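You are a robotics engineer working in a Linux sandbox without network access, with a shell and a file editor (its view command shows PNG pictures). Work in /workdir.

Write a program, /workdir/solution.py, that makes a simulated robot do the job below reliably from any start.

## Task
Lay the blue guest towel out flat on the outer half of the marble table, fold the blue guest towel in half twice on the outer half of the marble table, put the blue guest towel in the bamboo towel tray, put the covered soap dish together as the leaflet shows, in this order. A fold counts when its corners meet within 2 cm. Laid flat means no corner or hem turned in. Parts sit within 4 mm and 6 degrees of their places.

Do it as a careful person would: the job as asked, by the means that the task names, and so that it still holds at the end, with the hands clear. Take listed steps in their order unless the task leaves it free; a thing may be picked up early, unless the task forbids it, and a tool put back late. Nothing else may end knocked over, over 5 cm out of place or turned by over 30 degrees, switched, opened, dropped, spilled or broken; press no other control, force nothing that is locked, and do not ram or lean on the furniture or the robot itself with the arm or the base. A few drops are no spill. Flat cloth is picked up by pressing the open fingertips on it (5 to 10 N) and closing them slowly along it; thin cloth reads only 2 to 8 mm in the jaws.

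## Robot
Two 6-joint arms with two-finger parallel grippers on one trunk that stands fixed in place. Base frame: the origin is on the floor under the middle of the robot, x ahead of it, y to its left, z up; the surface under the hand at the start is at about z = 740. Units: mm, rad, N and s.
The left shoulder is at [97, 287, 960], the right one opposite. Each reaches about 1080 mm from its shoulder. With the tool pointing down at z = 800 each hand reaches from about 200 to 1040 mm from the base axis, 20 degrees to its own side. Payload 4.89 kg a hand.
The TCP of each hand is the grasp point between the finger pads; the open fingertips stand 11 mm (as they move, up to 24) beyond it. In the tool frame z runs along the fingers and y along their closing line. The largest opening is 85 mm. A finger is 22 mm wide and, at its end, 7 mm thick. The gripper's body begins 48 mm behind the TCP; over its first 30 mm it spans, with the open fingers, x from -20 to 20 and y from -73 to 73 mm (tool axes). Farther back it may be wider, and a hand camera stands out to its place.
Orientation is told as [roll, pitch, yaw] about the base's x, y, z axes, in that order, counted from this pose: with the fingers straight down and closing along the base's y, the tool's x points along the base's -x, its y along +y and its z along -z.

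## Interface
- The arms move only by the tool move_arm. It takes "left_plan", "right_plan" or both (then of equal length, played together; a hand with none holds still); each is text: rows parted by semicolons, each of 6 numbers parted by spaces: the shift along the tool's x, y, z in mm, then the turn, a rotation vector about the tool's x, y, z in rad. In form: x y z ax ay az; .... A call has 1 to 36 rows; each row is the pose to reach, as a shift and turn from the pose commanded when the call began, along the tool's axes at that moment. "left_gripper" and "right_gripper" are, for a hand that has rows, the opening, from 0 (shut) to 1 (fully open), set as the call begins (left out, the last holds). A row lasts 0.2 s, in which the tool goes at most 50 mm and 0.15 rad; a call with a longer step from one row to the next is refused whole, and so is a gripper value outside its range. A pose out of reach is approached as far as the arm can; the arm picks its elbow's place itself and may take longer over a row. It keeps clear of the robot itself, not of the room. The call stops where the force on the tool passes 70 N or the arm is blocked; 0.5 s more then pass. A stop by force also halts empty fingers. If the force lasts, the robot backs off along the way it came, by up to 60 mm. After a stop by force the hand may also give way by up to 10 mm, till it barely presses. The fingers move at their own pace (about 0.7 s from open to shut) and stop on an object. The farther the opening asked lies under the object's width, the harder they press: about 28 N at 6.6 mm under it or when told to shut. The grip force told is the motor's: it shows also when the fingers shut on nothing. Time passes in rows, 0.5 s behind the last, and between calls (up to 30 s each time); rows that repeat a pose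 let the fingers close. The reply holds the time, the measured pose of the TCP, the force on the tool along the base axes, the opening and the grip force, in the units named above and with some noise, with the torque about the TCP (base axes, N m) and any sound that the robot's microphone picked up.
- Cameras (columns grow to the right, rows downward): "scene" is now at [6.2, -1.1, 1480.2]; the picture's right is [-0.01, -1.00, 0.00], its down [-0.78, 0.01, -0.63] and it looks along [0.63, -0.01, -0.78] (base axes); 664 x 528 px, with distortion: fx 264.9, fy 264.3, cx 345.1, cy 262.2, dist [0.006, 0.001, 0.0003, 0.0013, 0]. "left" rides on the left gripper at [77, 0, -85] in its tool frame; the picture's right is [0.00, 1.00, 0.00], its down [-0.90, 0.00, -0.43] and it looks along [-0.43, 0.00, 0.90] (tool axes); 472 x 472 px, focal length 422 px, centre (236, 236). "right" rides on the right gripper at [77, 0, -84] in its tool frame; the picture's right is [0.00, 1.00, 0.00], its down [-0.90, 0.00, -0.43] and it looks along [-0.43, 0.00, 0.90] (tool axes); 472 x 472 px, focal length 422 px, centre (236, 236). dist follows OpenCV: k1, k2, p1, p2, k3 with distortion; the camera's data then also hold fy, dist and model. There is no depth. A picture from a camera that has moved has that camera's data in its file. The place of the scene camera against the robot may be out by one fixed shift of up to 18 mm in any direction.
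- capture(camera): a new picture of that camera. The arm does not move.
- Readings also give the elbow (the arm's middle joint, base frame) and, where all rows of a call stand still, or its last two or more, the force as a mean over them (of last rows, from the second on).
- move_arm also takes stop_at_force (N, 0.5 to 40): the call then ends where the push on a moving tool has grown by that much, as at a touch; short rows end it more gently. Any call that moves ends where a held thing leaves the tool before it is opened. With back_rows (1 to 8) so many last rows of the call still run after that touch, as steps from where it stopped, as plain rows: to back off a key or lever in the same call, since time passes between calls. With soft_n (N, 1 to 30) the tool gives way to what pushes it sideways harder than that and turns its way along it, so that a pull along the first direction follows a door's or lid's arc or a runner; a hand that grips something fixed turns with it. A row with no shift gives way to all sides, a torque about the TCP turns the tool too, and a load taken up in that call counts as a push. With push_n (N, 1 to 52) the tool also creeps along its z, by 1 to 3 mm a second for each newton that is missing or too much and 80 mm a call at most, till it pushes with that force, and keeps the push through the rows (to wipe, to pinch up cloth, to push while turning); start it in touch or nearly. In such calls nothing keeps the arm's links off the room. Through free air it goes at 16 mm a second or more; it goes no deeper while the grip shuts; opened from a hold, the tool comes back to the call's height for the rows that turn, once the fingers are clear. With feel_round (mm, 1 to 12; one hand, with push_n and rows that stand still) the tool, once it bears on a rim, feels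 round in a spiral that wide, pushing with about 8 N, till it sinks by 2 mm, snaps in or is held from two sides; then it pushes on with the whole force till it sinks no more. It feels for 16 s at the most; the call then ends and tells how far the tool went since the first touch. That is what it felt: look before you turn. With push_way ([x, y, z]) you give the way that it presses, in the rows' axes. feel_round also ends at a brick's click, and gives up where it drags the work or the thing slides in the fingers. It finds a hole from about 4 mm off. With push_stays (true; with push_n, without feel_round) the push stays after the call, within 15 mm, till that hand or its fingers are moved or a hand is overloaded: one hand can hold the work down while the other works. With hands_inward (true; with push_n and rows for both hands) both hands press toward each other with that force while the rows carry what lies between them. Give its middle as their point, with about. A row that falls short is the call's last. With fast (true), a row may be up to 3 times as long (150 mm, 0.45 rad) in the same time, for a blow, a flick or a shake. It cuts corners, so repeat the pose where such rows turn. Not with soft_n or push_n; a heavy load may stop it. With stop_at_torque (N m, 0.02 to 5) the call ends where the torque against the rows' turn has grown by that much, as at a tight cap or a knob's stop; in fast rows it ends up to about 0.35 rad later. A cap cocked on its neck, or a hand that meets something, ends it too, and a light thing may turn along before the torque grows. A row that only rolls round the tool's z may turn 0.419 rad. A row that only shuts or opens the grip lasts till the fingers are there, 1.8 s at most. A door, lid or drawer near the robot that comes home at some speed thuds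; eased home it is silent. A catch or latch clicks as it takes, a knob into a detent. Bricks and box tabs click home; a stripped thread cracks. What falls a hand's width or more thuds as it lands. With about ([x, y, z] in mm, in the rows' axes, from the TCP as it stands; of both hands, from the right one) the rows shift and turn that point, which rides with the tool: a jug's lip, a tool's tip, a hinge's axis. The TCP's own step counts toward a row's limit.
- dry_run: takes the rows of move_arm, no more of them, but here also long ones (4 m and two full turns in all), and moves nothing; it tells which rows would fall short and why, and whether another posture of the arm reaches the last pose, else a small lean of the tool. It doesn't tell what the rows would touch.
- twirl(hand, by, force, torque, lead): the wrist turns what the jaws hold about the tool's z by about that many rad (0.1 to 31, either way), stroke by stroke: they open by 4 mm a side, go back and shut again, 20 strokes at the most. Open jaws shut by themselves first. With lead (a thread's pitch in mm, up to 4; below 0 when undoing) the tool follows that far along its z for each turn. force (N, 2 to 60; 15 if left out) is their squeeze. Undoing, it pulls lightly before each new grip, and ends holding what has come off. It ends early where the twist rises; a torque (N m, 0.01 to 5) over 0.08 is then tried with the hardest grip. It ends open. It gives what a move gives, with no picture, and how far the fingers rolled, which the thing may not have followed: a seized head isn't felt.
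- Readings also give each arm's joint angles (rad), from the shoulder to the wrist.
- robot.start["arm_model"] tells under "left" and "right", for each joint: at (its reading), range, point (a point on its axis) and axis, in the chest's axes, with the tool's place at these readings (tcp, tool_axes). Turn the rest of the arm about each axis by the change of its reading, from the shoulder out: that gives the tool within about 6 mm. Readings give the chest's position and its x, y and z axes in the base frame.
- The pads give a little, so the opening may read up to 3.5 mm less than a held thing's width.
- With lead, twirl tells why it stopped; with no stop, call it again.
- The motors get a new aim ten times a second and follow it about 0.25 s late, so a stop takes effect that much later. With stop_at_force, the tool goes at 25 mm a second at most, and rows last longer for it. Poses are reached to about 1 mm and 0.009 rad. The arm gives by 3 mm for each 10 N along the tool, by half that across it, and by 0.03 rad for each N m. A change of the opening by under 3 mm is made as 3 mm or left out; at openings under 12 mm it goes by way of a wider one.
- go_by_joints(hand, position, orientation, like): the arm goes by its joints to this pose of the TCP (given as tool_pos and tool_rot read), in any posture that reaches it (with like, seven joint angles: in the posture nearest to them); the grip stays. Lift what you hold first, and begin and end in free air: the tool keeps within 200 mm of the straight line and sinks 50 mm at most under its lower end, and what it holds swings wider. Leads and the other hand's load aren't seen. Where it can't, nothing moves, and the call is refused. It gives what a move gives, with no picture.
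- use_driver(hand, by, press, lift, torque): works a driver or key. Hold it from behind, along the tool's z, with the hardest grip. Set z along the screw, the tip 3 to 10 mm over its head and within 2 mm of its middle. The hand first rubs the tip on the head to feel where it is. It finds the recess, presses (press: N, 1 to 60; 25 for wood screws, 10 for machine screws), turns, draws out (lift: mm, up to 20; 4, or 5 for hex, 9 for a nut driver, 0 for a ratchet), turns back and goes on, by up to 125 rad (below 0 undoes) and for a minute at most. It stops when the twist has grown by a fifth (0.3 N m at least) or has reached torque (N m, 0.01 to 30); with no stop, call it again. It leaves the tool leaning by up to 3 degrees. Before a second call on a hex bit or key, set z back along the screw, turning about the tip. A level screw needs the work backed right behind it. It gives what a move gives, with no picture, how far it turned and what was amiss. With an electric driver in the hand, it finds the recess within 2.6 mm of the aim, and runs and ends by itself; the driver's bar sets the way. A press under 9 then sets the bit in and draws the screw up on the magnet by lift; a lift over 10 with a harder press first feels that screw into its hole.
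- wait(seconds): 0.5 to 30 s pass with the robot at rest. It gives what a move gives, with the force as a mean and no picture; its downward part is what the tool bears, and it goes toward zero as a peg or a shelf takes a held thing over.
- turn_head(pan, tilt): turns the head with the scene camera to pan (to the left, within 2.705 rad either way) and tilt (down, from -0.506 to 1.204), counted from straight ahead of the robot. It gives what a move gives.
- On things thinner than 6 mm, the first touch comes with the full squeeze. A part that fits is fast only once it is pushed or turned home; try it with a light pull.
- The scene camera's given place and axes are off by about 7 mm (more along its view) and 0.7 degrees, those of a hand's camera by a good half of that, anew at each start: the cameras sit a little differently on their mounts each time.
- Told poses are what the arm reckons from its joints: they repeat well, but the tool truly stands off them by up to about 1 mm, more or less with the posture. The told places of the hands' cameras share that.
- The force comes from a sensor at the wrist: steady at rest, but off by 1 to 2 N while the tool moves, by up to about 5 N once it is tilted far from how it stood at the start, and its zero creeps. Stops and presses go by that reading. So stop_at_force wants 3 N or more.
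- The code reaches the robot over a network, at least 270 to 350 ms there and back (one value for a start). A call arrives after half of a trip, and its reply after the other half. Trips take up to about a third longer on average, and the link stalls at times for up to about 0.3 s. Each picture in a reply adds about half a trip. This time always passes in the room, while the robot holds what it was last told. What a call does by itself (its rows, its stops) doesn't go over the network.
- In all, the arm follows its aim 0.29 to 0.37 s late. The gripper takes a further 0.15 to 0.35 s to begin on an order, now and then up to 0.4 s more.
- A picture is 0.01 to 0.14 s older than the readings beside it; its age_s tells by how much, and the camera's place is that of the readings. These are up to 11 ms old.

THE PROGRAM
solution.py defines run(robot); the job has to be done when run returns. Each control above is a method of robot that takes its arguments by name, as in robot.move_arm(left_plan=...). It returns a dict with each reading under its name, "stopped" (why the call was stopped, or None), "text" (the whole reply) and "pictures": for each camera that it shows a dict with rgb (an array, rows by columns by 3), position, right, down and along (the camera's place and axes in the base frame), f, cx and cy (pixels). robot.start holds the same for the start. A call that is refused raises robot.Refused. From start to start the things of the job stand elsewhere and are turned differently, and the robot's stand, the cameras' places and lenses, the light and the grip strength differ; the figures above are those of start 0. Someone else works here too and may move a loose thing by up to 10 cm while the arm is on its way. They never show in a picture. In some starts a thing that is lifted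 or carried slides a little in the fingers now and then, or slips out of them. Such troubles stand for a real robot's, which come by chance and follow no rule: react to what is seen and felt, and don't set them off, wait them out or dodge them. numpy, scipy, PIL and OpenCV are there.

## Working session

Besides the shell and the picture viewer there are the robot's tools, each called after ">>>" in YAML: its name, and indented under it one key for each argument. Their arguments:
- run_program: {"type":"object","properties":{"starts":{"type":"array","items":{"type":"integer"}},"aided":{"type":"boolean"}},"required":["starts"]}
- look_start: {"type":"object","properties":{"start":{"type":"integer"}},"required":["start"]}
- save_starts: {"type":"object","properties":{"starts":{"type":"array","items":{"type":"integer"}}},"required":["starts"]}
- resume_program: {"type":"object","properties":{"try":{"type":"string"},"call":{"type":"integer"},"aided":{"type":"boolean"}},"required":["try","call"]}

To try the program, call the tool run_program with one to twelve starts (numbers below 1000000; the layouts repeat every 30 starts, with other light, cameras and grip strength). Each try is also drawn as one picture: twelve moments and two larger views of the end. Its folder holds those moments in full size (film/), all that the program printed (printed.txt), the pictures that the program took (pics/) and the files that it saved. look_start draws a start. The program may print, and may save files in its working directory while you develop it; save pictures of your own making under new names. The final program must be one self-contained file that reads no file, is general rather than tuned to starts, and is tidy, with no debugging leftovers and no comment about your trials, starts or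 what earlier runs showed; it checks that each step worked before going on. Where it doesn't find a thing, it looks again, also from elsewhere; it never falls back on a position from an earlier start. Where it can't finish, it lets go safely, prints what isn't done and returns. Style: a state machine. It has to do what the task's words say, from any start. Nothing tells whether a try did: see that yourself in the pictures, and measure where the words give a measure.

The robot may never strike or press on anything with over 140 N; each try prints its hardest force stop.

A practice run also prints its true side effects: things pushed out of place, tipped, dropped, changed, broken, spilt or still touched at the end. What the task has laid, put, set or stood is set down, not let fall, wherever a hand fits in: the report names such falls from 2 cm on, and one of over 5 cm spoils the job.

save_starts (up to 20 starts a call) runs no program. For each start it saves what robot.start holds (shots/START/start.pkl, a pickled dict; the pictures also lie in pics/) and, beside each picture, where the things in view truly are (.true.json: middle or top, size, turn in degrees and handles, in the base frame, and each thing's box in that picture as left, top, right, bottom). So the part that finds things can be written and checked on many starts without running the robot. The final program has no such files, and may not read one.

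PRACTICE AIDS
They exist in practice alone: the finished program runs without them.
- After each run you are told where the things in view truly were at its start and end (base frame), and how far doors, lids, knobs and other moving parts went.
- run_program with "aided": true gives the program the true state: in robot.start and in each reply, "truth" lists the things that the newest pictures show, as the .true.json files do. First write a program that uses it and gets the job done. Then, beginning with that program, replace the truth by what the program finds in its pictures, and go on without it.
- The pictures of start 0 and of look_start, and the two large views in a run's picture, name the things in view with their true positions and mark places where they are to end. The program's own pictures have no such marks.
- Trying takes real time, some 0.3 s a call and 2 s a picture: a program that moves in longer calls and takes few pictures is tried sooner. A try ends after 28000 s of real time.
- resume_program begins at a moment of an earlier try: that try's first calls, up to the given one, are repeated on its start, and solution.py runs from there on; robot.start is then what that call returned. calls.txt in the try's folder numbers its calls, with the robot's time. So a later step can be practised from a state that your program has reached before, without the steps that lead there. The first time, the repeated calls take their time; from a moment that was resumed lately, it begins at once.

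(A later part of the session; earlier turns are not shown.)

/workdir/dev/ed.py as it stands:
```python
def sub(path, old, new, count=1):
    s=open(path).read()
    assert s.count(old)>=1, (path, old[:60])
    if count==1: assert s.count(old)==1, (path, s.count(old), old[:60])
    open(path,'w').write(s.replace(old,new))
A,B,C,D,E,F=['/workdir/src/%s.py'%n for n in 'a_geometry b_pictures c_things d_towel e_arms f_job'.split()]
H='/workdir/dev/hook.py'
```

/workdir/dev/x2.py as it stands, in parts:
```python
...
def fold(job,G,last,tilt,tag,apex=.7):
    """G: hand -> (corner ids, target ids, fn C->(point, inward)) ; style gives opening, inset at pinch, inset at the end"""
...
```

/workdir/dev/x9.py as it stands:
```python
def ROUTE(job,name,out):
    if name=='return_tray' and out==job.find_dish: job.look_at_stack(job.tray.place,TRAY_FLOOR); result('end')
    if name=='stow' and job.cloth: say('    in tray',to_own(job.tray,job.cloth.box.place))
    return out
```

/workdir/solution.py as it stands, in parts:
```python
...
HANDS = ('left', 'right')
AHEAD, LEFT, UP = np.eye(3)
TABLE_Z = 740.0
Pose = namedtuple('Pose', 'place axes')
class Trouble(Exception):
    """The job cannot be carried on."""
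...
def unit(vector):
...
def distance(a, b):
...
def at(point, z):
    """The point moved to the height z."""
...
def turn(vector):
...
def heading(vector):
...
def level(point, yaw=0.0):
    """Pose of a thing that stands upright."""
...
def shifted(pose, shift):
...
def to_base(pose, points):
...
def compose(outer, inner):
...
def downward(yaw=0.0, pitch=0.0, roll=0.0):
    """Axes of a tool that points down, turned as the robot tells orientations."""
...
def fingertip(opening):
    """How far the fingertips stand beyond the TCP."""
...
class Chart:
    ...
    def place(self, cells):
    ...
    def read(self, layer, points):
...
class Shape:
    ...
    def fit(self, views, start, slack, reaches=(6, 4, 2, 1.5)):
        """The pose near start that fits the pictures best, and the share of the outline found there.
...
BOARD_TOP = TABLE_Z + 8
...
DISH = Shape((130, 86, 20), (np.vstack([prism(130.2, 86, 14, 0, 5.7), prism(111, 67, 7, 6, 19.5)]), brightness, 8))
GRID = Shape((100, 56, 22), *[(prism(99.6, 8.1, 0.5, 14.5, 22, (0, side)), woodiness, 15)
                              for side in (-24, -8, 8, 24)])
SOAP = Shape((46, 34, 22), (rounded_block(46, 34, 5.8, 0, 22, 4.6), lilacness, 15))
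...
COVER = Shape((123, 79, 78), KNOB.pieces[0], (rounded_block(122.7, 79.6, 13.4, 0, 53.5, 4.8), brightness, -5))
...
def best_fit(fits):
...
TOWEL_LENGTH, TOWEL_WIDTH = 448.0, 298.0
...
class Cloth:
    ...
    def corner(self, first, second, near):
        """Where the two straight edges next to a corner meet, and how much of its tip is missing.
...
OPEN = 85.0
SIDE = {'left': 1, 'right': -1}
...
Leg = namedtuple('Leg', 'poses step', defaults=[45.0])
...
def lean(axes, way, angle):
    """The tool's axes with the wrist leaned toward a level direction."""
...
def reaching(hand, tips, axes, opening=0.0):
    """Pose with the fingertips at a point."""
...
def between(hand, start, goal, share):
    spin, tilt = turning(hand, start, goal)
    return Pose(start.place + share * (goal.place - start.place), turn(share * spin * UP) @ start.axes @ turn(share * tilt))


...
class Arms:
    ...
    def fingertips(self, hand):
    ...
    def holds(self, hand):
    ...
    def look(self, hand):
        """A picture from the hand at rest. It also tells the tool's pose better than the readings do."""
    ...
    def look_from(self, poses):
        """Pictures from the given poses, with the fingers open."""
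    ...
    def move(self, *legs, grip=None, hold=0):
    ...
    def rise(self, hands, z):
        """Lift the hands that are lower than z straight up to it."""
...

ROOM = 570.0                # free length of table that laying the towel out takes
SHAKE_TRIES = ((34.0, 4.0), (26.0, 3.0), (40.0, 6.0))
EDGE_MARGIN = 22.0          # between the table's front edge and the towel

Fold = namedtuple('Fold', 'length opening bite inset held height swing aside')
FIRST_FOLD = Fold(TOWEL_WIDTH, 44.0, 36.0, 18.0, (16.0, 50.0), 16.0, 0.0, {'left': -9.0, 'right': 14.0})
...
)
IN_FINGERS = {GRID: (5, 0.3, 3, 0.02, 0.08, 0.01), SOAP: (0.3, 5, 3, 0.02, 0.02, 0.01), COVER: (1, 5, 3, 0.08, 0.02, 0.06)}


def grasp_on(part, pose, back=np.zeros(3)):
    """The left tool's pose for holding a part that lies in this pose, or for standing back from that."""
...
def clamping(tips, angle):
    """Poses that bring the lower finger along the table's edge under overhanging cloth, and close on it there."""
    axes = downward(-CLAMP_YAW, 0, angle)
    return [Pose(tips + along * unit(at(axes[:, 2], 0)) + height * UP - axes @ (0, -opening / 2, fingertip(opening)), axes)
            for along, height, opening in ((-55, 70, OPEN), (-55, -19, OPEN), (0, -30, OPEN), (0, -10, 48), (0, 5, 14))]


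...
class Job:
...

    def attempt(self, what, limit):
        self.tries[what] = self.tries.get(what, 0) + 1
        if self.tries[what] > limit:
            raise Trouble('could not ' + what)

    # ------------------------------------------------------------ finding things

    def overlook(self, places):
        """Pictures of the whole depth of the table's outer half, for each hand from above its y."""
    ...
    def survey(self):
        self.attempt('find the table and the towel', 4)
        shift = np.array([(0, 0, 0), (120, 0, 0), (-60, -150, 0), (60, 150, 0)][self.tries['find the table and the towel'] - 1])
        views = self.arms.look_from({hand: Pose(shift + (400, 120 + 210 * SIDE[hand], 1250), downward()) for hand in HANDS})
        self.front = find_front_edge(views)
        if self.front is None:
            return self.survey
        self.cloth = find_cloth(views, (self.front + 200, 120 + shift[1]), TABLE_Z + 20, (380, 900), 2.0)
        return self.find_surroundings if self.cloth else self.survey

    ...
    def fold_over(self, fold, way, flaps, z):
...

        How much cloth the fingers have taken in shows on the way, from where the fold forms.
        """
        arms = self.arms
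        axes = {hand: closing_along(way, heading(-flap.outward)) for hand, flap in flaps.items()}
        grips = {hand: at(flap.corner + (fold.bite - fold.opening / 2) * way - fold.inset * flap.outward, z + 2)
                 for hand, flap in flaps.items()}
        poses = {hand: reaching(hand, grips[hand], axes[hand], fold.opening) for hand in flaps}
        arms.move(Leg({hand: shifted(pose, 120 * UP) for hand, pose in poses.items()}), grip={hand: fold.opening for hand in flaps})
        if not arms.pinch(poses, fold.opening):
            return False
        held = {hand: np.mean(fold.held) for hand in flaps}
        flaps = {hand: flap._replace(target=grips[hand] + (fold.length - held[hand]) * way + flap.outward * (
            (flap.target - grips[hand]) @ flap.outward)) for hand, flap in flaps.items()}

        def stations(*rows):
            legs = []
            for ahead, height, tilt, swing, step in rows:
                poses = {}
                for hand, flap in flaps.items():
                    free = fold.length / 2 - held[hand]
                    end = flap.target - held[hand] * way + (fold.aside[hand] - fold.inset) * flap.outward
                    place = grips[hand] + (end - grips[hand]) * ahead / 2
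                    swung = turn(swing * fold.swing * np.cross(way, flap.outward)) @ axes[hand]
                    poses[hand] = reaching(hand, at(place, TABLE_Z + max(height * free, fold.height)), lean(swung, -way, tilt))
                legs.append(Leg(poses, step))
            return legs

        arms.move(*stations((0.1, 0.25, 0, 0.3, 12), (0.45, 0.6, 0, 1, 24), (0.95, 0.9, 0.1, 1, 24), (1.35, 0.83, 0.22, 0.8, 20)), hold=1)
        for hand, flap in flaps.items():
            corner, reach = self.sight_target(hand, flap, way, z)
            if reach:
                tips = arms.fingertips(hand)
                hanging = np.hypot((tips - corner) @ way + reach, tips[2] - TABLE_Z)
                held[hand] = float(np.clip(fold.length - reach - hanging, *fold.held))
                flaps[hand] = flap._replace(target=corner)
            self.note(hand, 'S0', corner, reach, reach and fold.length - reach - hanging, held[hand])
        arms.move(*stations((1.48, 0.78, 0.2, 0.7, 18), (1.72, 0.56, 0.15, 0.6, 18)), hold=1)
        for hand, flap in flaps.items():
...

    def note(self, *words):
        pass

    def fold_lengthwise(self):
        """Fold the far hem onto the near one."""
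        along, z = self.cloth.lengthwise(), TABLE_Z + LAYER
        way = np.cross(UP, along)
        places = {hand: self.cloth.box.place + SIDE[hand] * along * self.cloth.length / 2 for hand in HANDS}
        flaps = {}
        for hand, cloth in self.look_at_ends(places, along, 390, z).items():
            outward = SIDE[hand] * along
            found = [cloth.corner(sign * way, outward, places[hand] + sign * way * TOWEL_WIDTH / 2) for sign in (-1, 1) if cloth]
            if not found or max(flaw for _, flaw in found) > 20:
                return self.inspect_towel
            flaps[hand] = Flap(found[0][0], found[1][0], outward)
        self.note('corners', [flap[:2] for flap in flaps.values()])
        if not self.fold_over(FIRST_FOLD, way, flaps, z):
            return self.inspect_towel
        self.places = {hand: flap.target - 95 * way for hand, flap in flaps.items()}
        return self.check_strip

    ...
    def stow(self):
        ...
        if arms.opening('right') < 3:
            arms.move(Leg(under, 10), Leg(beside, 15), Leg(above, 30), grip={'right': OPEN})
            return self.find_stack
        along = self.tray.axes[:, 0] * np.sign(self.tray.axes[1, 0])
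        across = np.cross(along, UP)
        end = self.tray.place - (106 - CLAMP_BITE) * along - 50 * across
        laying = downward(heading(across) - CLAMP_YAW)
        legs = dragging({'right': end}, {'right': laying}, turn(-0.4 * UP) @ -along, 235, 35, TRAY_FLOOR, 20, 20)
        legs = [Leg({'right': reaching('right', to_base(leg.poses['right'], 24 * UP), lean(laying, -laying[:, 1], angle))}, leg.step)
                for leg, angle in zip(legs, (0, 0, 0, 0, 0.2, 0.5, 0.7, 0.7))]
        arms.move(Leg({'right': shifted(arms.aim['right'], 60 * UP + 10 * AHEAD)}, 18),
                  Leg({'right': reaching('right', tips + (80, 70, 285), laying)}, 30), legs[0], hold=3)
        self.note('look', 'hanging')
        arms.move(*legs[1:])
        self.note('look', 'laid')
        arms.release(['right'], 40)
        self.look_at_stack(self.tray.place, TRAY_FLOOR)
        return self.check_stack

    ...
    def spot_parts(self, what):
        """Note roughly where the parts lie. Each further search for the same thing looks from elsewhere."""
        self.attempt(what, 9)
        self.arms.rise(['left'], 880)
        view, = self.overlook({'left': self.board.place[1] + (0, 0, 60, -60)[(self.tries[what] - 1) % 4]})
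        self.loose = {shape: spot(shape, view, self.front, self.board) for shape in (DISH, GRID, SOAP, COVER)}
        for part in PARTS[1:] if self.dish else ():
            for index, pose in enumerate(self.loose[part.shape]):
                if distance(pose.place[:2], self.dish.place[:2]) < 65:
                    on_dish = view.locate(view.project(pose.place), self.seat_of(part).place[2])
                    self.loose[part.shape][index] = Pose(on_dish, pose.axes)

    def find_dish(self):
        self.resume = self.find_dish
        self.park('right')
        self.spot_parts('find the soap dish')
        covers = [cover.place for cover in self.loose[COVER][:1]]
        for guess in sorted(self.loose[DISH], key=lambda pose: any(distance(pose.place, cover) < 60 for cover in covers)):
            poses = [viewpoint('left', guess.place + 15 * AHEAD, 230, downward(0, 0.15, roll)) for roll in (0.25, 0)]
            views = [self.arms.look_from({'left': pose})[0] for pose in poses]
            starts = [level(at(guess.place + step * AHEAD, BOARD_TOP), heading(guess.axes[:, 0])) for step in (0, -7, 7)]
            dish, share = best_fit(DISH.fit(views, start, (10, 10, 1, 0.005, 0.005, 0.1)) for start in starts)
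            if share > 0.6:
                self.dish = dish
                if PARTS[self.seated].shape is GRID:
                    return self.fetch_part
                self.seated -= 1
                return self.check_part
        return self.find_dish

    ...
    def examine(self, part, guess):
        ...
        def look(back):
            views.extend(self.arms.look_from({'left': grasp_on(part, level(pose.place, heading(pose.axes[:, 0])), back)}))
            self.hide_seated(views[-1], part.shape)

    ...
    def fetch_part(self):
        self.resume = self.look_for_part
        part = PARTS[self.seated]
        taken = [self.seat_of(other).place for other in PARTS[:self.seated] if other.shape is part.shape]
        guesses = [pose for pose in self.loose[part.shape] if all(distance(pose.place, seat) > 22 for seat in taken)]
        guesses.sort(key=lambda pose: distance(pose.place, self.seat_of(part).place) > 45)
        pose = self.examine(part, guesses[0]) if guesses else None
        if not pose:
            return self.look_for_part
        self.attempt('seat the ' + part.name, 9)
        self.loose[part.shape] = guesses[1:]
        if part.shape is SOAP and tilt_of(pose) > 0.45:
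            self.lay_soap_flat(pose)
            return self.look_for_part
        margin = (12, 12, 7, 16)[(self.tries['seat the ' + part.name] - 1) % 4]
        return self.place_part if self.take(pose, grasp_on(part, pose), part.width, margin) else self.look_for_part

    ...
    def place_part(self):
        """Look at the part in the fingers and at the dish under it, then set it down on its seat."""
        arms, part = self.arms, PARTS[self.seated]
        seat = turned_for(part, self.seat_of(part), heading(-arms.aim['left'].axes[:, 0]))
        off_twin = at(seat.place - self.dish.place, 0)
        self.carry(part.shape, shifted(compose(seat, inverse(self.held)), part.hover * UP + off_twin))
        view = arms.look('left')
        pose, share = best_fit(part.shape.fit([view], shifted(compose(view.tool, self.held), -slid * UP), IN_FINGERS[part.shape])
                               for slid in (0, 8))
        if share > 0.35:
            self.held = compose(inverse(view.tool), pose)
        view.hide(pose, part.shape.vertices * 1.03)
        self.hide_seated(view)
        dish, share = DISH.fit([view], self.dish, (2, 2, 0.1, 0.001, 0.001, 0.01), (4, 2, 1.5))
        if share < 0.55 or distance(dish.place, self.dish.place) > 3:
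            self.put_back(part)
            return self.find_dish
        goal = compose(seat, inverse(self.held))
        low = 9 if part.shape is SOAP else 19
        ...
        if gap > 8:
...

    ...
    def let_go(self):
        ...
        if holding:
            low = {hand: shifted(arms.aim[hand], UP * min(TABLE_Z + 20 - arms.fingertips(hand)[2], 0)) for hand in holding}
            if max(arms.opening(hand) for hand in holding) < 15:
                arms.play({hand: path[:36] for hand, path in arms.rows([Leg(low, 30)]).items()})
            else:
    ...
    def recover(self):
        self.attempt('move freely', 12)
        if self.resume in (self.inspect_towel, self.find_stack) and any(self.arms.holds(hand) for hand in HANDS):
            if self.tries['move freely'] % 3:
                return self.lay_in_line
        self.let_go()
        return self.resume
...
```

```bash
cd /workdir/dev; cat > /tmp/e2.py <<'E'
import sys,re; sys.path.insert(0,'/workdir/dev')
from ed import *
sub(E,"""    return Pose(start.place + share * (goal.place - start.place), turn(share * spin * UP) @ start.axes @ turn(share * tilt))
""","""    axes = turn(share * spin * UP) @ start.axes @ turn(share * tilt)
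    return Pose(start.place + share * (goal.place - start.place), axes)
""")
sub(F,"""IN_FINGERS = {GRID: (5, 0.3, 3, 0.02, 0.08, 0.01), SOAP: (0.3, 5, 3, 0.02, 0.02, 0.01), COVER: (1, 5, 3, 0.08, 0.02, 0.06)}
""","""IN_FINGERS = {              # how far a held part may have slid and turned, along and about its own axes
    GRID: (5, 0.3, 3, 0.02, 0.08, 0.01),
    SOAP: (0.3, 5, 3, 0.02, 0.02, 0.01),
    COVER: (1, 5, 3, 0.08, 0.02, 0.06),
}
""")
sub(F,"""    return [Pose(tips + along * unit(at(axes[:, 2], 0)) + height * UP - axes @ (0, -opening / 2, fingertip(opening)), axes)
            for along, height, opening in ((-55, 70, OPEN), (-55, -19, OPEN), (0, -30, OPEN), (0, -10, 48), (0, 5, 14))]
""","""    forward = unit(at(axes[:, 2], 0))
    stations = ((-55, 70, OPEN), (-55, -19, OPEN), (0, -30, OPEN), (0, -10, 48), (0, 5, 14))
    return [Pose(tips + along * forward + height * UP - axes @ (0, -opening / 2, fingertip(opening)), axes)
            for along, height, opening in stations]
""")
sub(F,"""        self.attempt('find the table and the towel', 4)
        shift = np.array([(0, 0, 0), (120, 0, 0), (-60, -150, 0), (60, 150, 0)][self.tries['find the table and the towel'] - 1])
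        views = self.arms.look_from({hand: Pose(shift + (400, 120 + 210 * SIDE[hand], 1250), downward()) for hand in HANDS})
""","""        x, y = OUTLOOKS[self.attempt('find the table and the towel', len(OUTLOOKS))]
        views = self.arms.look_from({hand: Pose(np.array([x, y + 210 * SIDE[hand], 1250.0]), downward())
                                     for hand in HANDS})
""")
sub(F,"(self.front + 200, 120 + shift[1])","(self.front + 200, y)")
sub(F,"""    def attempt(self, what, limit):
        self.tries[what] = self.tries.get(what, 0) + 1
        if self.tries[what] > limit:
            raise Trouble('could not ' + what)
""","""    def attempt(self, what, limit):
        \"\"\"Count one more attempt at something. Returns how many went before it.\"\"\"
        before = self.tries.get(what, 0)
        if before >= limit:
            raise Trouble('could not ' + what)
        self.tries[what] = before + 1
        return before
""")
sub(F,"""ROOM = 570.0 ""","""OUTLOOKS = ((400, 120), (520, 120), (340, -30), (460, 270))
ROOM = 570.0 """)
sub(F,"""SHAKE_TRIES = ((34.0, 4.0), (26.0, 3.0), (40.0, 6.0))
EDGE_MARGIN = 22.0          # between the table's front edge and the towel
""","""EDGE_MARGIN = 22.0          # between the table's front edge and the towel
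LIGHT_PINCHES = ((34.0, 4.0), (26.0, 3.0), (40.0, 6.0))     # openings and forces for taking one layer only
""")
s=open(F).read().replace('SHAKE_TRIES','LIGHT_PINCHES'); s=re.sub(r" *self\.note\('look', '\w+'\)\n",'',s); open(F,'w').write(s)
sub(F,"""        arms.move(Leg({hand: shifted(pose, 120 * UP) for hand, pose in poses.items()}), grip={hand: fold.opening for hand in flaps})
""","""        arms.move(Leg({hand: shifted(pose, 120 * UP) for hand, pose in poses.items()}),
                  grip={hand: fold.opening for hand in flaps})
""")
sub(F,"""                    place = grips[hand] + (end - grips[hand]) * ahead / 2
""","""                    place = at(grips[hand] + (end - grips[hand]) * ahead / 2, TABLE_Z + max(height * free, fold.height))
""")
sub(F,"reaching(hand, at(place, TABLE_Z + max(height * free, fold.height)), lean(swung, -way, tilt))","reaching(hand, place, lean(swung, -way, tilt))")
sub(F,"""        arms.move(*stations((0.1, 0.25, 0, 0.3, 12), (0.45, 0.6, 0, 1, 24), (0.95, 0.9, 0.1, 1, 24), (1.35, 0.83, 0.22, 0.8, 20)), hold=1)
""","""        arms.move(*stations((0.1, 0.25, 0, 0.3, 12), (0.45, 0.6, 0, 1, 24), (0.95, 0.9, 0.1, 1, 24),
                            (1.35, 0.83, 0.22, 0.8, 20)), hold=1)
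""")
sub(F,"""            found = [cloth.corner(sign * way, outward, places[hand] + sign * way * TOWEL_WIDTH / 2) for sign in (-1, 1) if cloth]
""","""            found = [cloth.corner(side, outward, places[hand] + side * TOWEL_WIDTH / 2)
                     for side in (-way, way) if cloth]
""")
sub(F,"""        legs = [Leg({'right': reaching('right', to_base(leg.poses['right'], 24 * UP), lean(laying, -laying[:, 1], angle))}, leg.step)
                for leg, angle in zip(legs, (0, 0, 0, 0, 0.2, 0.5, 0.7, 0.7))]
""","""        leaned = [lean(laying, -laying[:, 1], angle) for angle in (0, 0, 0, 0, 0.2, 0.5, 0.7, 0.7)]
        legs = [Leg({'right': reaching('right', to_base(leg.poses['right'], fingertip(0) * UP), axes)}, leg.step)
                for leg, axes in zip(legs, leaned)]
""")
sub(F,"""        for guess in sorted(self.loose[DISH], key=lambda pose: any(distance(pose.place, cover) < 60 for cover in covers)):
""","""        self.loose[DISH].sort(key=lambda pose: any(distance(pose.place, cover) < 60 for cover in covers))
        for guess in self.loose[DISH]:
""")
sub(F,"""            starts = [level(at(guess.place + step * AHEAD, BOARD_TOP), heading(guess.axes[:, 0])) for step in (0, -7, 7)]
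""","""            starts = [level(at(guess.place + step * AHEAD, BOARD_TOP), heading(guess.axes[:, 0]))
                      for step in (0, -7, 7)]
""")
sub(F,"""            views.extend(self.arms.look_from({'left': grasp_on(part, level(pose.place, heading(pose.axes[:, 0])), back)}))
""","""            upright = level(pose.place, heading(pose.axes[:, 0]))
            views.extend(self.arms.look_from({'left': grasp_on(part, upright, back)}))
""")
sub(F,"""        pose, share = best_fit(part.shape.fit([view], shifted(compose(view.tool, self.held), -slid * UP), IN_FINGERS[part.shape])
                               for slid in (0, 8))
""","""        starts = [shifted(compose(view.tool, self.held), -slid * UP) for slid in (0, 8)]
        pose, share = best_fit(part.shape.fit([view], start, IN_FINGERS[part.shape]) for start in starts)
""")
sub(F,"""            low = {hand: shifted(arms.aim[hand], UP * min(TABLE_Z + 20 - arms.fingertips(hand)[2], 0)) for hand in holding}
""","""            low = {hand: shifted(arms.aim[hand], UP * min(TABLE_Z + 20 - arms.fingertips(hand)[2], 0))
                   for hand in holding}
""")
sub(F,"""        self.attempt(what, 9)
        self.arms.rise(['left'], 880)
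        view, = self.overlook({'left': self.board.place[1] + (0, 0, 60, -60)[(self.tries[what] - 1) % 4]})
""","""        shift = (0, 0, 60, -60)[self.attempt(what, 9) % 4]
        self.arms.rise(['left'], 880)
        view, = self.overlook({'left': self.board.place[1] + shift})
""")
sub(F,"""        self.attempt('seat the ' + part.name, 9)
""","""        margin = (12, 12, 7, 16)[self.attempt('seat the ' + part.name, 9) % 4]
""")
sub(F,"""        margin = (12, 12, 7, 16)[(self.tries['seat the ' + part.name] - 1) % 4]
""","")
sub(F,"""        self.attempt('move freely', 12)
        if self.resume in (self.inspect_towel, self.find_stack) and any(self.arms.holds(hand) for hand in HANDS):
            if self.tries['move freely'] % 3:
                return self.lay_in_line
""","""        \"\"\"After a stop, lay down whatever is held and go on from a fresh look.\"\"\"
        stuck = self.attempt('move freely', 12) % 3 == 2
        on_towel = self.resume in (self.inspect_towel, self.find_stack)
        if on_towel and not stuck and any(self.arms.holds(hand) for hand in HANDS):
            return self.lay_in_line
""")
E
python3 /tmp/e2.py; cd ..; awk 'length>120{print FILENAME":"FNR": "$0}' src/*.py | cut -c1-100
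cat > dev/build.sh <<'E'
#!/bin/sh
cd /workdir
if [ "$1" = final ]; then cat src/?_*.py | python3 -c "
import sys,re
s=sys.stdin.read(); s=re.sub(r' *self\.note\(.*\n','',s); s=s.replace('    def note(self, *words):\n        pass\n\n',''); assert 'note(' not in s; sys.stdout.write(s)" > solution.py; else cat src/?_*.py dev/hook.py dev/ids.py "$@" > solution.py; fi
python3 -m py_compile solution.py && wc -l solution.py
E
dev/build.sh final; dev/build.sh dev/x9.py; python3 dev/mock2.py 3 | tail -5; grep -E "^[a-z_]+ \(call|Trace|!!" /tmp/mock/log.txt | awk '{printf $1" "}' | cut -c1-900
```

```text
1776 solution.py
1884 solution.py
Giving up: could not find the drain grid
Not done: put the soap dish together
sim time 215.94999999999982
survey find_surroundings make_room make_room inspect_towel take_corners lay_out inspect_towel fold_lengthwise check_strip fold_across check_stack slide_to_edge stow check_stack return_tray return_tray find_dish fetch_part look_for_part fetch_part look_for_part fetch_part look_for_part fetch_part look_for_part fetch_part look_for_part fetch_part look_for_part fetch_part look_for_part fetch_part look_for_part fetch_part look_for_part fetch_part look_for_part !! finish !! 
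```

>>> run_program:
  starts: [31,33,34,37,42,43,44,45,46,47,49,51]
  aided: true

```text
start 31: the program ran to its end; ended at 336 s after 183 calls; force stops 0; side effects: none; picture: runs/021_start31/film.png
truly, at the start (base frame, mm): blue guest towel middle [704.0, 136.0, 760.0], its own corners [[785.0, 35.0, 744.0], [682.0, 96.0, 743.0], [574.0, 87.0, 779.0], [751.0, 292.0, 747.0]], 32% lying open; outer half of the marble table top [663.0, 150.0, 740.0], turned 90.0 degrees; tray top [595.0, -162.0, 746.0], turned -98.0 degrees; bamboo drain grid middle [553.0, 595.0, 755.0], turned 134.0 degrees; lavender guest soap middle [493.0, 479.0, 759.0], turned -157.0 degrees; lavender guest soap middle [578.0, 455.0, 759.0], turned -93.0 degrees; china soap dish cover middle [783.0, 505.0, 787.0], turned -90.0 degrees; bamboo towel tray middle [595.0, -162.0, 754.0], turned -98.0 degrees; china soap dish middle [670.0, 505.0, 758.0], turned -90.0 degrees; soap board middle [658.0, 505.0, 744.0], turned -90.0 degrees
truly, at the end (base frame, mm): blue guest towel middle [600.0, -170.0, 757.0], its own corners [[510.0, -267.0, 755.0], [514.0, -248.0, 749.0], [512.0, -253.0, 769.0], [511.0, -268.0, 761.0]], 26% lying open; outer half of the marble table top [663.0, 150.0, 740.0], turned 90.0 degrees; tray top [597.0, -162.0, 746.0], turned -98.0 degrees; china soap dish cover middle [670.0, 505.0, 795.0], turned -90.0 degrees; china soap dish middle [670.0, 505.0, 758.0], turned -90.0 degrees; soap board middle [658.0, 505.0, 744.0], turned -90.0 degrees; bamboo towel tray middle [597.0, -162.0, 754.0], turned -98.0 degrees; soap dish leaflet middle [968.0, 225.0, 873.0], turned -94.0 degrees
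Interrupted: stopped in row 12 (left hand): the held thing left the tool; the commanded pose is now the measured one

start 33: the program ran to its end; ended at 1059 s after 538 calls; force stops 0; side effects: none; picture: runs/021_start33/film.png
truly, at the start (base frame, mm): blue guest towel middle [493.0, 239.0, 760.0], its own corners [[583.0, 142.0, 743.0], [472.0, 199.0, 743.0], [368.0, 186.0, 777.0], [546.0, 397.0, 749.0]], 31% lying open; outer half of the marble table top [513.0, 200.0, 740.0], turned 90.0 degrees; tray top [444.0, -179.0, 746.0], turned -89.0 degrees; bamboo drain grid middle [343.0, 658.0, 755.0], turned -70.0 degrees; lavender guest soap middle [329.0, 451.0, 756.0], turned -164.0 degrees; lavender guest soap middle [371.0, 533.0, 759.0], turned -166.0 degrees; china soap dish cover middle [633.0, 555.0, 787.0], turned -90.0 degrees; china soap dish middle [520.0, 555.0, 758.0], turned -90.0 degrees; soap board middle [508.0, 555.0, 744.0], turned -90.0 degrees; soap dish leaflet middle [792.0, 217.0, 873.0], turned -107.0 degrees; bamboo towel tray middle [444.0, -179.0, 754.0], turned -89.0 degrees
truly, at the end (base frame, mm): blue guest towel middle [451.0, -190.0, 757.0], its own corners [[386.0, -286.0, 771.0], [379.0, -301.0, 761.0], [378.0, -297.0, 750.0], [374.0, -281.0, 750.0]], 26% lying open; outer half of the marble table top [513.0, 200.0, 740.0], turned 90.0 degrees; tray top [444.0, -180.0, 746.0], turned -89.0 degrees; bamboo drain grid middle [520.0, 556.0, 767.0], turned -90.0 degrees; lavender guest soap middle [329.0, 451.0, 756.0], turned -164.0 degrees; lavender guest soap middle [519.0, 578.0, 789.0], turned -180.0 degrees; china soap dish cover middle [633.0, 555.0, 787.0], turned -90.0 degrees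; soap board middle [508.0, 555.0, 744.0], turned -90.0 degrees; china soap dish middle [520.0, 555.0, 758.0], turned -90.0 degrees; bamboo towel tray middle [444.0, -180.0, 754.0], turned -89.0 degrees
Interrupted: the left hand fell short
Interrupted: the left hand fell short
Interrupted: the left hand fell short
Interrupted: the left hand fell short
Interrupted: the left hand fell short
Interrupted: the left hand fell short
Interrupted: the left hand fell short
Interrupted: the left hand fell short
Interrupted: the left hand fell short
Giving up: could not seat the second soap
Not done: put the soap dish together

start 34: the program ran to its end; ended at 531 s after 273 calls; force stops 0; side effects: none; picture: runs/021_start34/film.png
truly, at the start (base frame, mm): blue guest towel middle [607.0, 2.0, 762.0], its own corners [[706.0, -71.0, 743.0], [595.0, -28.0, 743.0], [503.0, -64.0, 778.0], [642.0, 167.0, 746.0]], 29% lying open; outer half of the marble table top [613.0, 50.0, 740.0], turned 90.0 degrees; tray top [547.0, -306.0, 746.0], turned -89.0 degrees; bamboo drain grid middle [533.0, 346.0, 755.0], turned -91.0 degrees; lavender guest soap middle [427.0, 380.0, 757.0], turned 127.0 degrees; lavender guest soap middle [718.0, 331.0, 759.0], turned 85.0 degrees; china soap dish cover middle [759.0, 468.0, 787.0], turned 151.0 degrees; bamboo towel tray middle [547.0, -306.0, 754.0], turned -89.0 degrees; china soap dish middle [620.0, 405.0, 758.0], turned -90.0 degrees; soap board middle [608.0, 405.0, 744.0], turned -90.0 degrees
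truly, at the end (base frame, mm): blue guest towel middle [551.0, -318.0, 762.0], its own corners [[480.0, -412.0, 749.0], [479.0, -425.0, 756.0], [493.0, -428.0, 760.0], [483.0, -411.0, 773.0]], 25% lying open; outer half of the marble table top [613.0, 50.0, 740.0], turned 90.0 degrees; tray top [545.0, -306.0, 746.0], turned -89.0 degrees; china soap dish cover middle [620.0, 405.0, 795.0], turned 90.0 degrees; china soap dish middle [620.0, 405.0, 758.0], turned -90.0 degrees; soap board middle [608.0, 405.0, 744.0], turned -90.0 degrees; bamboo towel tray middle [545.0, -306.0, 754.0], turned -89.0 degrees; soap dish leaflet middle [939.0, 150.0, 873.0], turned -95.0 degrees

start 37: the program ran to its end; ended at 646 s after 315 calls; force stops 0; side effects: none; picture: runs/021_start37/film.png
truly, at the start (base frame, mm): blue guest towel middle [592.0, 151.0, 761.0], its own corners [[701.0, 87.0, 743.0], [588.0, 108.0, 743.0], [473.0, 56.0, 747.0], [582.0, 313.0, 747.0]], 32% lying open; outer half of the marble table top [563.0, 150.0, 740.0], turned 90.0 degrees; tray top [481.0, -205.0, 746.0], turned -90.0 degrees; bamboo drain grid middle [459.0, 597.0, 755.0], turned 127.0 degrees; lavender guest soap middle [408.0, 439.0, 759.0], turned -19.0 degrees; lavender guest soap middle [478.0, 455.0, 759.0], turned -93.0 degrees; china soap dish cover middle [683.0, 505.0, 787.0], turned -90.0 degrees; china soap dish middle [570.0, 505.0, 758.0], turned -90.0 degrees; soap board middle [558.0, 505.0, 744.0], turned -90.0 degrees; bamboo towel tray middle [481.0, -205.0, 754.0], turned -90.0 degrees; soap dish leaflet middle [867.0, 222.0, 873.0], turned -84.0 degrees
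truly, at the end (base frame, mm): blue guest towel middle [489.0, -215.0, 757.0], its own corners [[421.0, -306.0, 777.0], [417.0, -324.0, 762.0], [413.0, -325.0, 757.0], [410.0, -315.0, 749.0]], 26% lying open; outer half of the marble table top [563.0, 150.0, 740.0], turned 90.0 degrees; tray top [483.0, -206.0, 746.0], turned -90.0 degrees; china soap dish cover middle [571.0, 506.0, 795.0], turned -90.0 degrees; china soap dish middle [570.0, 505.0, 758.0], turned -90.0 degrees; soap board middle [558.0, 505.0, 744.0], turned -90.0 degrees; bamboo towel tray middle [483.0, -206.0, 754.0], turned -90.0 degrees; soap dish leaflet middle [867.0, 222.0, 873.0], turned -84.0 degrees

start 42: the program ran to its end; ended at 333 s after 172 calls; force stops 0; side effects: none; picture: runs/021_start42/film.png
truly, at the start (base frame, mm): blue guest towel middle [613.0, 166.0, 759.0], its own corners [[716.0, 85.0, 743.0], [602.0, 119.0, 742.0], [474.0, 94.0, 763.0], [625.0, 328.0, 746.0]], 33% lying open; outer half of the marble table top [613.0, 100.0, 740.0], turned 90.0 degrees; tray top [537.0, -306.0, 746.0], turned -91.0 degrees; bamboo drain grid middle [488.0, 559.0, 758.0], turned -15.0 degrees; lavender guest soap middle [471.0, 371.0, 759.0], turned 85.0 degrees; lavender guest soap middle [443.0, 462.0, 759.0], turned -7.0 degrees; china soap dish cover middle [766.0, 551.0, 785.0], turned 36.0 degrees; china soap dish middle [620.0, 455.0, 758.0], turned -90.0 degrees; soap board middle [608.0, 455.0, 744.0], turned -90.0 degrees; bamboo towel tray middle [537.0, -306.0, 754.0], turned -91.0 degrees; soap dish leaflet middle [909.0, 142.0, 873.0], turned -86.0 degrees
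truly, at the end (base frame, mm): blue guest towel middle [546.0, -317.0, 757.0], its own corners [[471.0, -423.0, 754.0], [471.0, -411.0, 749.0], [467.0, -408.0, 768.0], [463.0, -423.0, 759.0]], 27% lying open; outer half of the marble table top [613.0, 100.0, 740.0], turned 90.0 degrees; tray top [538.0, -306.0, 746.0], turned -91.0 degrees; china soap dish cover middle [620.0, 455.0, 795.0], turned 90.0 degrees; china soap dish middle [620.0, 455.0, 758.0], turned -90.0 degrees; soap board middle [608.0, 455.0, 744.0], turned -90.0 degrees; bamboo towel tray middle [538.0, -306.0, 754.0], turned -91.0 degrees; soap dish leaflet middle [909.0, 142.0, 873.0], turned -86.0 degrees

start 43: the program ran to its end; ended at 346 s after 175 calls; force stops 0; side effects: none; picture: runs/021_start43/film.png
truly, at the start (base frame, mm): blue guest towel middle [639.0, 171.0, 762.0], its own corners [[734.0, 95.0, 743.0], [627.0, 134.0, 742.0], [529.0, 93.0, 776.0], [661.0, 330.0, 747.0]], 29% lying open; outer half of the marble table top [613.0, 150.0, 740.0], turned 90.0 degrees; tray top [547.0, -187.0, 746.0], turned -87.0 degrees; bamboo drain grid middle [466.0, 589.0, 755.0], turned -53.0 degrees; lavender guest soap middle [449.0, 420.0, 759.0], turned -101.0 degrees; lavender guest soap middle [530.0, 482.0, 759.0], turned -63.0 degrees; china soap dish cover middle [733.0, 505.0, 787.0], turned -90.0 degrees; china soap dish middle [620.0, 505.0, 758.0], turned -90.0 degrees; soap board middle [608.0, 505.0, 744.0], turned -90.0 degrees; bamboo towel tray middle [547.0, -187.0, 754.0], turned -87.0 degrees
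truly, at the end (base frame, mm): blue guest towel middle [550.0, -194.0, 758.0], its own corners [[487.0, -307.0, 754.0], [489.0, -298.0, 749.0], [474.0, -292.0, 768.0], [481.0, -308.0, 759.0]], 27% lying open; outer half of the marble table top [613.0, 150.0, 740.0], turned 90.0 degrees; tray top [546.0, -186.0, 746.0], turned -87.0 degrees; china soap dish cover middle [620.0, 505.0, 795.0], turned -89.0 degrees; china soap dish middle [620.0, 505.0, 758.0], turned -90.0 degrees; soap board middle [608.0, 505.0, 744.0], turned -90.0 degrees; bamboo towel tray middle [546.0, -186.0, 754.0], turned -87.0 degrees; soap dish leaflet middle [935.0, 216.0, 873.0], turned -79.0 degrees

start 44: the program ran to its end; ended at 633 s after 314 calls; force stops 0; side effects: none; picture: runs/021_start44/film.png
truly, at the start (base frame, mm): blue guest towel middle [635.0, 183.0, 760.0], its own corners [[717.0, 83.0, 743.0], [610.0, 139.0, 743.0], [480.0, 148.0, 743.0], [682.0, 340.0, 748.0]], 34% lying open; outer half of the marble table top [613.0, 150.0, 740.0], turned 90.0 degrees; tray top [539.0, -262.0, 746.0], turned -89.0 degrees; bamboo drain grid middle [492.0, 596.0, 759.0], turned -156.0 degrees; lavender guest soap middle [460.0, 399.0, 757.0], turned -136.0 degrees; lavender guest soap middle [485.0, 467.0, 759.0], turned 172.0 degrees; china soap dish cover middle [733.0, 505.0, 787.0], turned -90.0 degrees; china soap dish middle [620.0, 505.0, 758.0], turned -90.0 degrees; soap board middle [608.0, 505.0, 744.0], turned -90.0 degrees; bamboo towel tray middle [539.0, -262.0, 754.0], turned -89.0 degrees
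truly, at the end (base frame, mm): blue guest towel middle [552.0, -271.0, 757.0], its own corners [[481.0, -381.0, 760.0], [481.0, -367.0, 772.0], [477.0, -368.0, 749.0], [476.0, -380.0, 752.0]], 26% lying open; outer half of the marble table top [613.0, 150.0, 740.0], turned 90.0 degrees; tray top [540.0, -261.0, 746.0], turned -89.0 degrees; china soap dish cover middle [619.0, 506.0, 795.0], turned -90.0 degrees; china soap dish middle [620.0, 505.0, 758.0], turned -90.0 degrees; soap board middle [608.0, 505.0, 744.0], turned -90.0 degrees; bamboo towel tray middle [540.0, -261.0, 754.0], turned -89.0 degrees; soap dish leaflet middle [935.0, 240.0, 873.0], turned -88.0 degrees

start 45: the program ran to its end; ended at 327 s after 171 calls; force stops 0; side effects: none; picture: runs/021_start45/film.png
truly, at the start (base frame, mm): blue guest towel middle [738.0, 155.0, 761.0], its own corners [[813.0, 54.0, 743.0], [713.0, 122.0, 742.0], [593.0, 129.0, 760.0], [805.0, 306.0, 747.0]], 32% lying open; outer half of the marble table top [713.0, 150.0, 740.0], turned 90.0 degrees; tray top [651.0, -162.0, 746.0], turned -90.0 degrees; bamboo drain grid middle [544.0, 601.0, 755.0], turned -103.0 degrees; lavender guest soap middle [547.0, 482.0, 759.0], turned -162.0 degrees; lavender guest soap middle [631.0, 573.0, 759.0], turned -137.0 degrees; china soap dish cover middle [842.0, 571.0, 787.0], turned -96.0 degrees; china soap dish middle [720.0, 505.0, 758.0], turned -90.0 degrees; soap board middle [708.0, 505.0, 744.0], turned -90.0 degrees; bamboo towel tray middle [651.0, -162.0, 754.0], turned -90.0 degrees
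truly, at the end (base frame, mm): blue guest towel middle [659.0, -172.0, 757.0], its own corners [[578.0, -277.0, 755.0], [579.0, -263.0, 749.0], [583.0, -268.0, 767.0], [588.0, -280.0, 760.0]], 27% lying open; outer half of the marble table top [713.0, 150.0, 740.0], turned 90.0 degrees; tray top [649.0, -163.0, 746.0], turned -90.0 degrees; china soap dish cover middle [721.0, 506.0, 795.0], turned -90.0 degrees; china soap dish middle [720.0, 505.0, 758.0], turned -90.0 degrees; soap board middle [708.0, 505.0, 744.0], turned -90.0 degrees; bamboo towel tray middle [649.0, -163.0, 754.0], turned -90.0 degrees

start 46: the program ran to its end; ended at 336 s after 174 calls; force stops 0; side effects: none; picture: runs/021_start46/film.png
truly, at the start (base frame, mm): blue guest towel middle [625.0, 141.0, 762.0], its own corners [[729.0, 74.0, 743.0], [616.0, 104.0, 742.0], [534.0, 60.0, 775.0], [640.0, 304.0, 747.0]], 29% lying open; outer half of the marble table top [613.0, 100.0, 740.0], turned 90.0 degrees; tray top [533.0, -215.0, 746.0], turned -89.0 degrees; bamboo drain grid middle [507.0, 540.0, 759.0], turned -150.0 degrees; lavender guest soap middle [449.0, 349.0, 757.0], turned 89.0 degrees; lavender guest soap middle [508.0, 442.0, 759.0], turned -7.0 degrees; china soap dish cover middle [733.0, 455.0, 787.0], turned -90.0 degrees; bamboo towel tray middle [533.0, -215.0, 754.0], turned -89.0 degrees; china soap dish middle [620.0, 455.0, 758.0], turned -90.0 degrees; soap board middle [608.0, 455.0, 744.0], turned -90.0 degrees; soap dish leaflet middle [903.0, 174.0, 873.0], turned -86.0 degrees
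truly, at the end (base frame, mm): blue guest towel middle [537.0, -234.0, 759.0], its own corners [[463.0, -339.0, 755.0], [461.0, -323.0, 749.0], [471.0, -333.0, 767.0], [475.0, -343.0, 759.0]], 26% lying open; outer half of the marble table top [613.0, 100.0, 740.0], turned 90.0 degrees; tray top [532.0, -214.0, 746.0], turned -89.0 degrees; china soap dish cover middle [620.0, 456.0, 795.0], turned -90.0 degrees; china soap dish middle [620.0, 455.0, 758.0], turned -90.0 degrees; soap board middle [608.0, 455.0, 744.0], turned -90.0 degrees; bamboo towel tray middle [532.0, -214.0, 754.0], turned -89.0 degrees; soap dish leaflet middle [903.0, 174.0, 873.0], turned -86.0 degrees

start 47: the program ran to its end; ended at 329 s after 173 calls; force stops 0; side effects: none; picture: runs/021_start47/film.png
truly, at the start (base frame, mm): blue guest towel middle [702.0, 62.0, 760.0], its own corners [[811.0, 1.0, 743.0], [696.0, 18.0, 743.0], [586.0, -19.0, 785.0], [688.0, 226.0, 747.0]], 33% lying open; outer half of the marble table top [663.0, 50.0, 740.0], turned 90.0 degrees; tray top [591.0, -339.0, 746.0], turned -94.0 degrees; bamboo drain grid middle [539.0, 496.0, 755.0], turned 63.0 degrees; lavender guest soap middle [520.0, 385.0, 759.0], turned -108.0 degrees; lavender guest soap middle [487.0, 301.0, 757.0], turned -125.0 degrees; china soap dish cover middle [834.0, 490.0, 785.0], turned -127.0 degrees; china soap dish middle [670.0, 405.0, 758.0], turned -90.0 degrees; soap board middle [658.0, 405.0, 744.0], turned -90.0 degrees; bamboo towel tray middle [591.0, -339.0, 754.0], turned -94.0 degrees
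truly, at the end (base frame, mm): blue guest towel middle [598.0, -352.0, 757.0], its own corners [[509.0, -451.0, 754.0], [512.0, -434.0, 749.0], [513.0, -442.0, 767.0], [512.0, -451.0, 760.0]], 26% lying open; outer half of the marble table top [663.0, 50.0, 740.0], turned 90.0 degrees; tray top [591.0, -337.0, 746.0], turned -94.0 degrees; china soap dish cover middle [671.0, 405.0, 795.0], turned -90.0 degrees; china soap dish middle [670.0, 405.0, 758.0], turned -90.0 degrees; soap board middle [658.0, 405.0, 744.0], turned -90.0 degrees; bamboo towel tray middle [591.0, -337.0, 754.0], turned -94.0 degrees; soap dish leaflet middle [965.0, 95.0, 873.0], turned -97.0 degrees

start 49: the program ran to its end; ended at 632 s after 317 calls; force stops 0; side effects: none; picture: runs/021_start49/film.png
truly, at the start (base frame, mm): blue guest towel middle [695.0, 121.0, 759.0], its own corners [[786.0, 23.0, 743.0], [675.0, 79.0, 743.0], [536.0, 94.0, 760.0], [753.0, 277.0, 746.0]], 34% lying open; outer half of the marble table top [663.0, 100.0, 740.0], turned 90.0 degrees; tray top [585.0, -182.0, 746.0], turned -93.0 degrees; bamboo drain grid middle [538.0, 555.0, 755.0], turned -85.0 degrees; lavender guest soap middle [498.0, 413.0, 759.0], turned 51.0 degrees; lavender guest soap middle [562.0, 349.0, 757.0], turned 77.0 degrees; china soap dish cover middle [776.0, 484.0, 787.0], turned -85.0 degrees; china soap dish middle [670.0, 455.0, 758.0], turned -90.0 degrees; soap board middle [658.0, 455.0, 744.0], turned -90.0 degrees; bamboo towel tray middle [585.0, -182.0, 754.0], turned -93.0 degrees
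truly, at the end (base frame, mm): blue guest towel middle [593.0, -195.0, 757.0], its own corners [[512.0, -281.0, 771.0], [506.0, -294.0, 763.0], [507.0, -295.0, 757.0], [509.0, -278.0, 749.0]], 26% lying open; outer half of the marble table top [663.0, 100.0, 740.0], turned 90.0 degrees; tray top [588.0, -183.0, 746.0], turned -94.0 degrees; china soap dish cover middle [670.0, 455.0, 795.0], turned -90.0 degrees; china soap dish middle [670.0, 455.0, 758.0], turned -90.0 degrees; soap board middle [658.0, 455.0, 744.0], turned -90.0 degrees; soap dish leaflet middle [982.0, 240.0, 873.0], turned -92.0 degrees; bamboo towel tray middle [588.0, -183.0, 754.0], turned -94.0 degrees

start 51: the program ran to its end; ended at 794 s after 404 calls; force stops 0; side effects: none; picture: runs/021_start51/film.png
truly, at the start (base frame, mm): blue guest towel middle [614.0, 180.0, 763.0], its own corners [[708.0, 96.0, 743.0], [595.0, 139.0, 743.0], [509.0, 91.0, 747.0], [631.0, 321.0, 755.0]], 24% lying open; tray top [548.0, -180.0, 746.0], turned -90.0 degrees; bamboo drain grid middle [520.0, 624.0, 755.0], turned -73.0 degrees; lavender guest soap middle [427.0, 582.0, 757.0], turned 55.0 degrees; lavender guest soap middle [711.0, 449.0, 757.0], turned -58.0 degrees; china soap dish cover middle [742.0, 640.0, 787.0], turned 70.0 degrees; china soap dish middle [620.0, 555.0, 758.0], turned -90.0 degrees; soap board middle [608.0, 555.0, 744.0], turned -90.0 degrees; bamboo towel tray middle [548.0, -180.0, 754.0], turned -90.0 degrees
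truly, at the end (base frame, mm): blue guest towel middle [555.0, -192.0, 757.0], its own corners [[478.0, -298.0, 755.0], [476.0, -287.0, 749.0], [479.0, -284.0, 771.0], [476.0, -298.0, 761.0]], 26% lying open; outer half of the marble table top [613.0, 200.0, 740.0], turned 90.0 degrees; tray top [547.0, -179.0, 746.0], turned -90.0 degrees; china soap dish cover middle [628.0, 552.0, 805.0], turned 88.0 degrees; china soap dish middle [616.0, 559.0, 758.0], turned -91.0 degrees; soap board middle [608.0, 555.0, 744.0], turned -90.0 degrees; soap dish leaflet middle [918.0, 308.0, 873.0], turned -97.0 degrees; bamboo towel tray middle [547.0, -179.0, 754.0], turned -90.0 degrees
Giving up: could not find the soap dish
Not done: put the soap dish together
```

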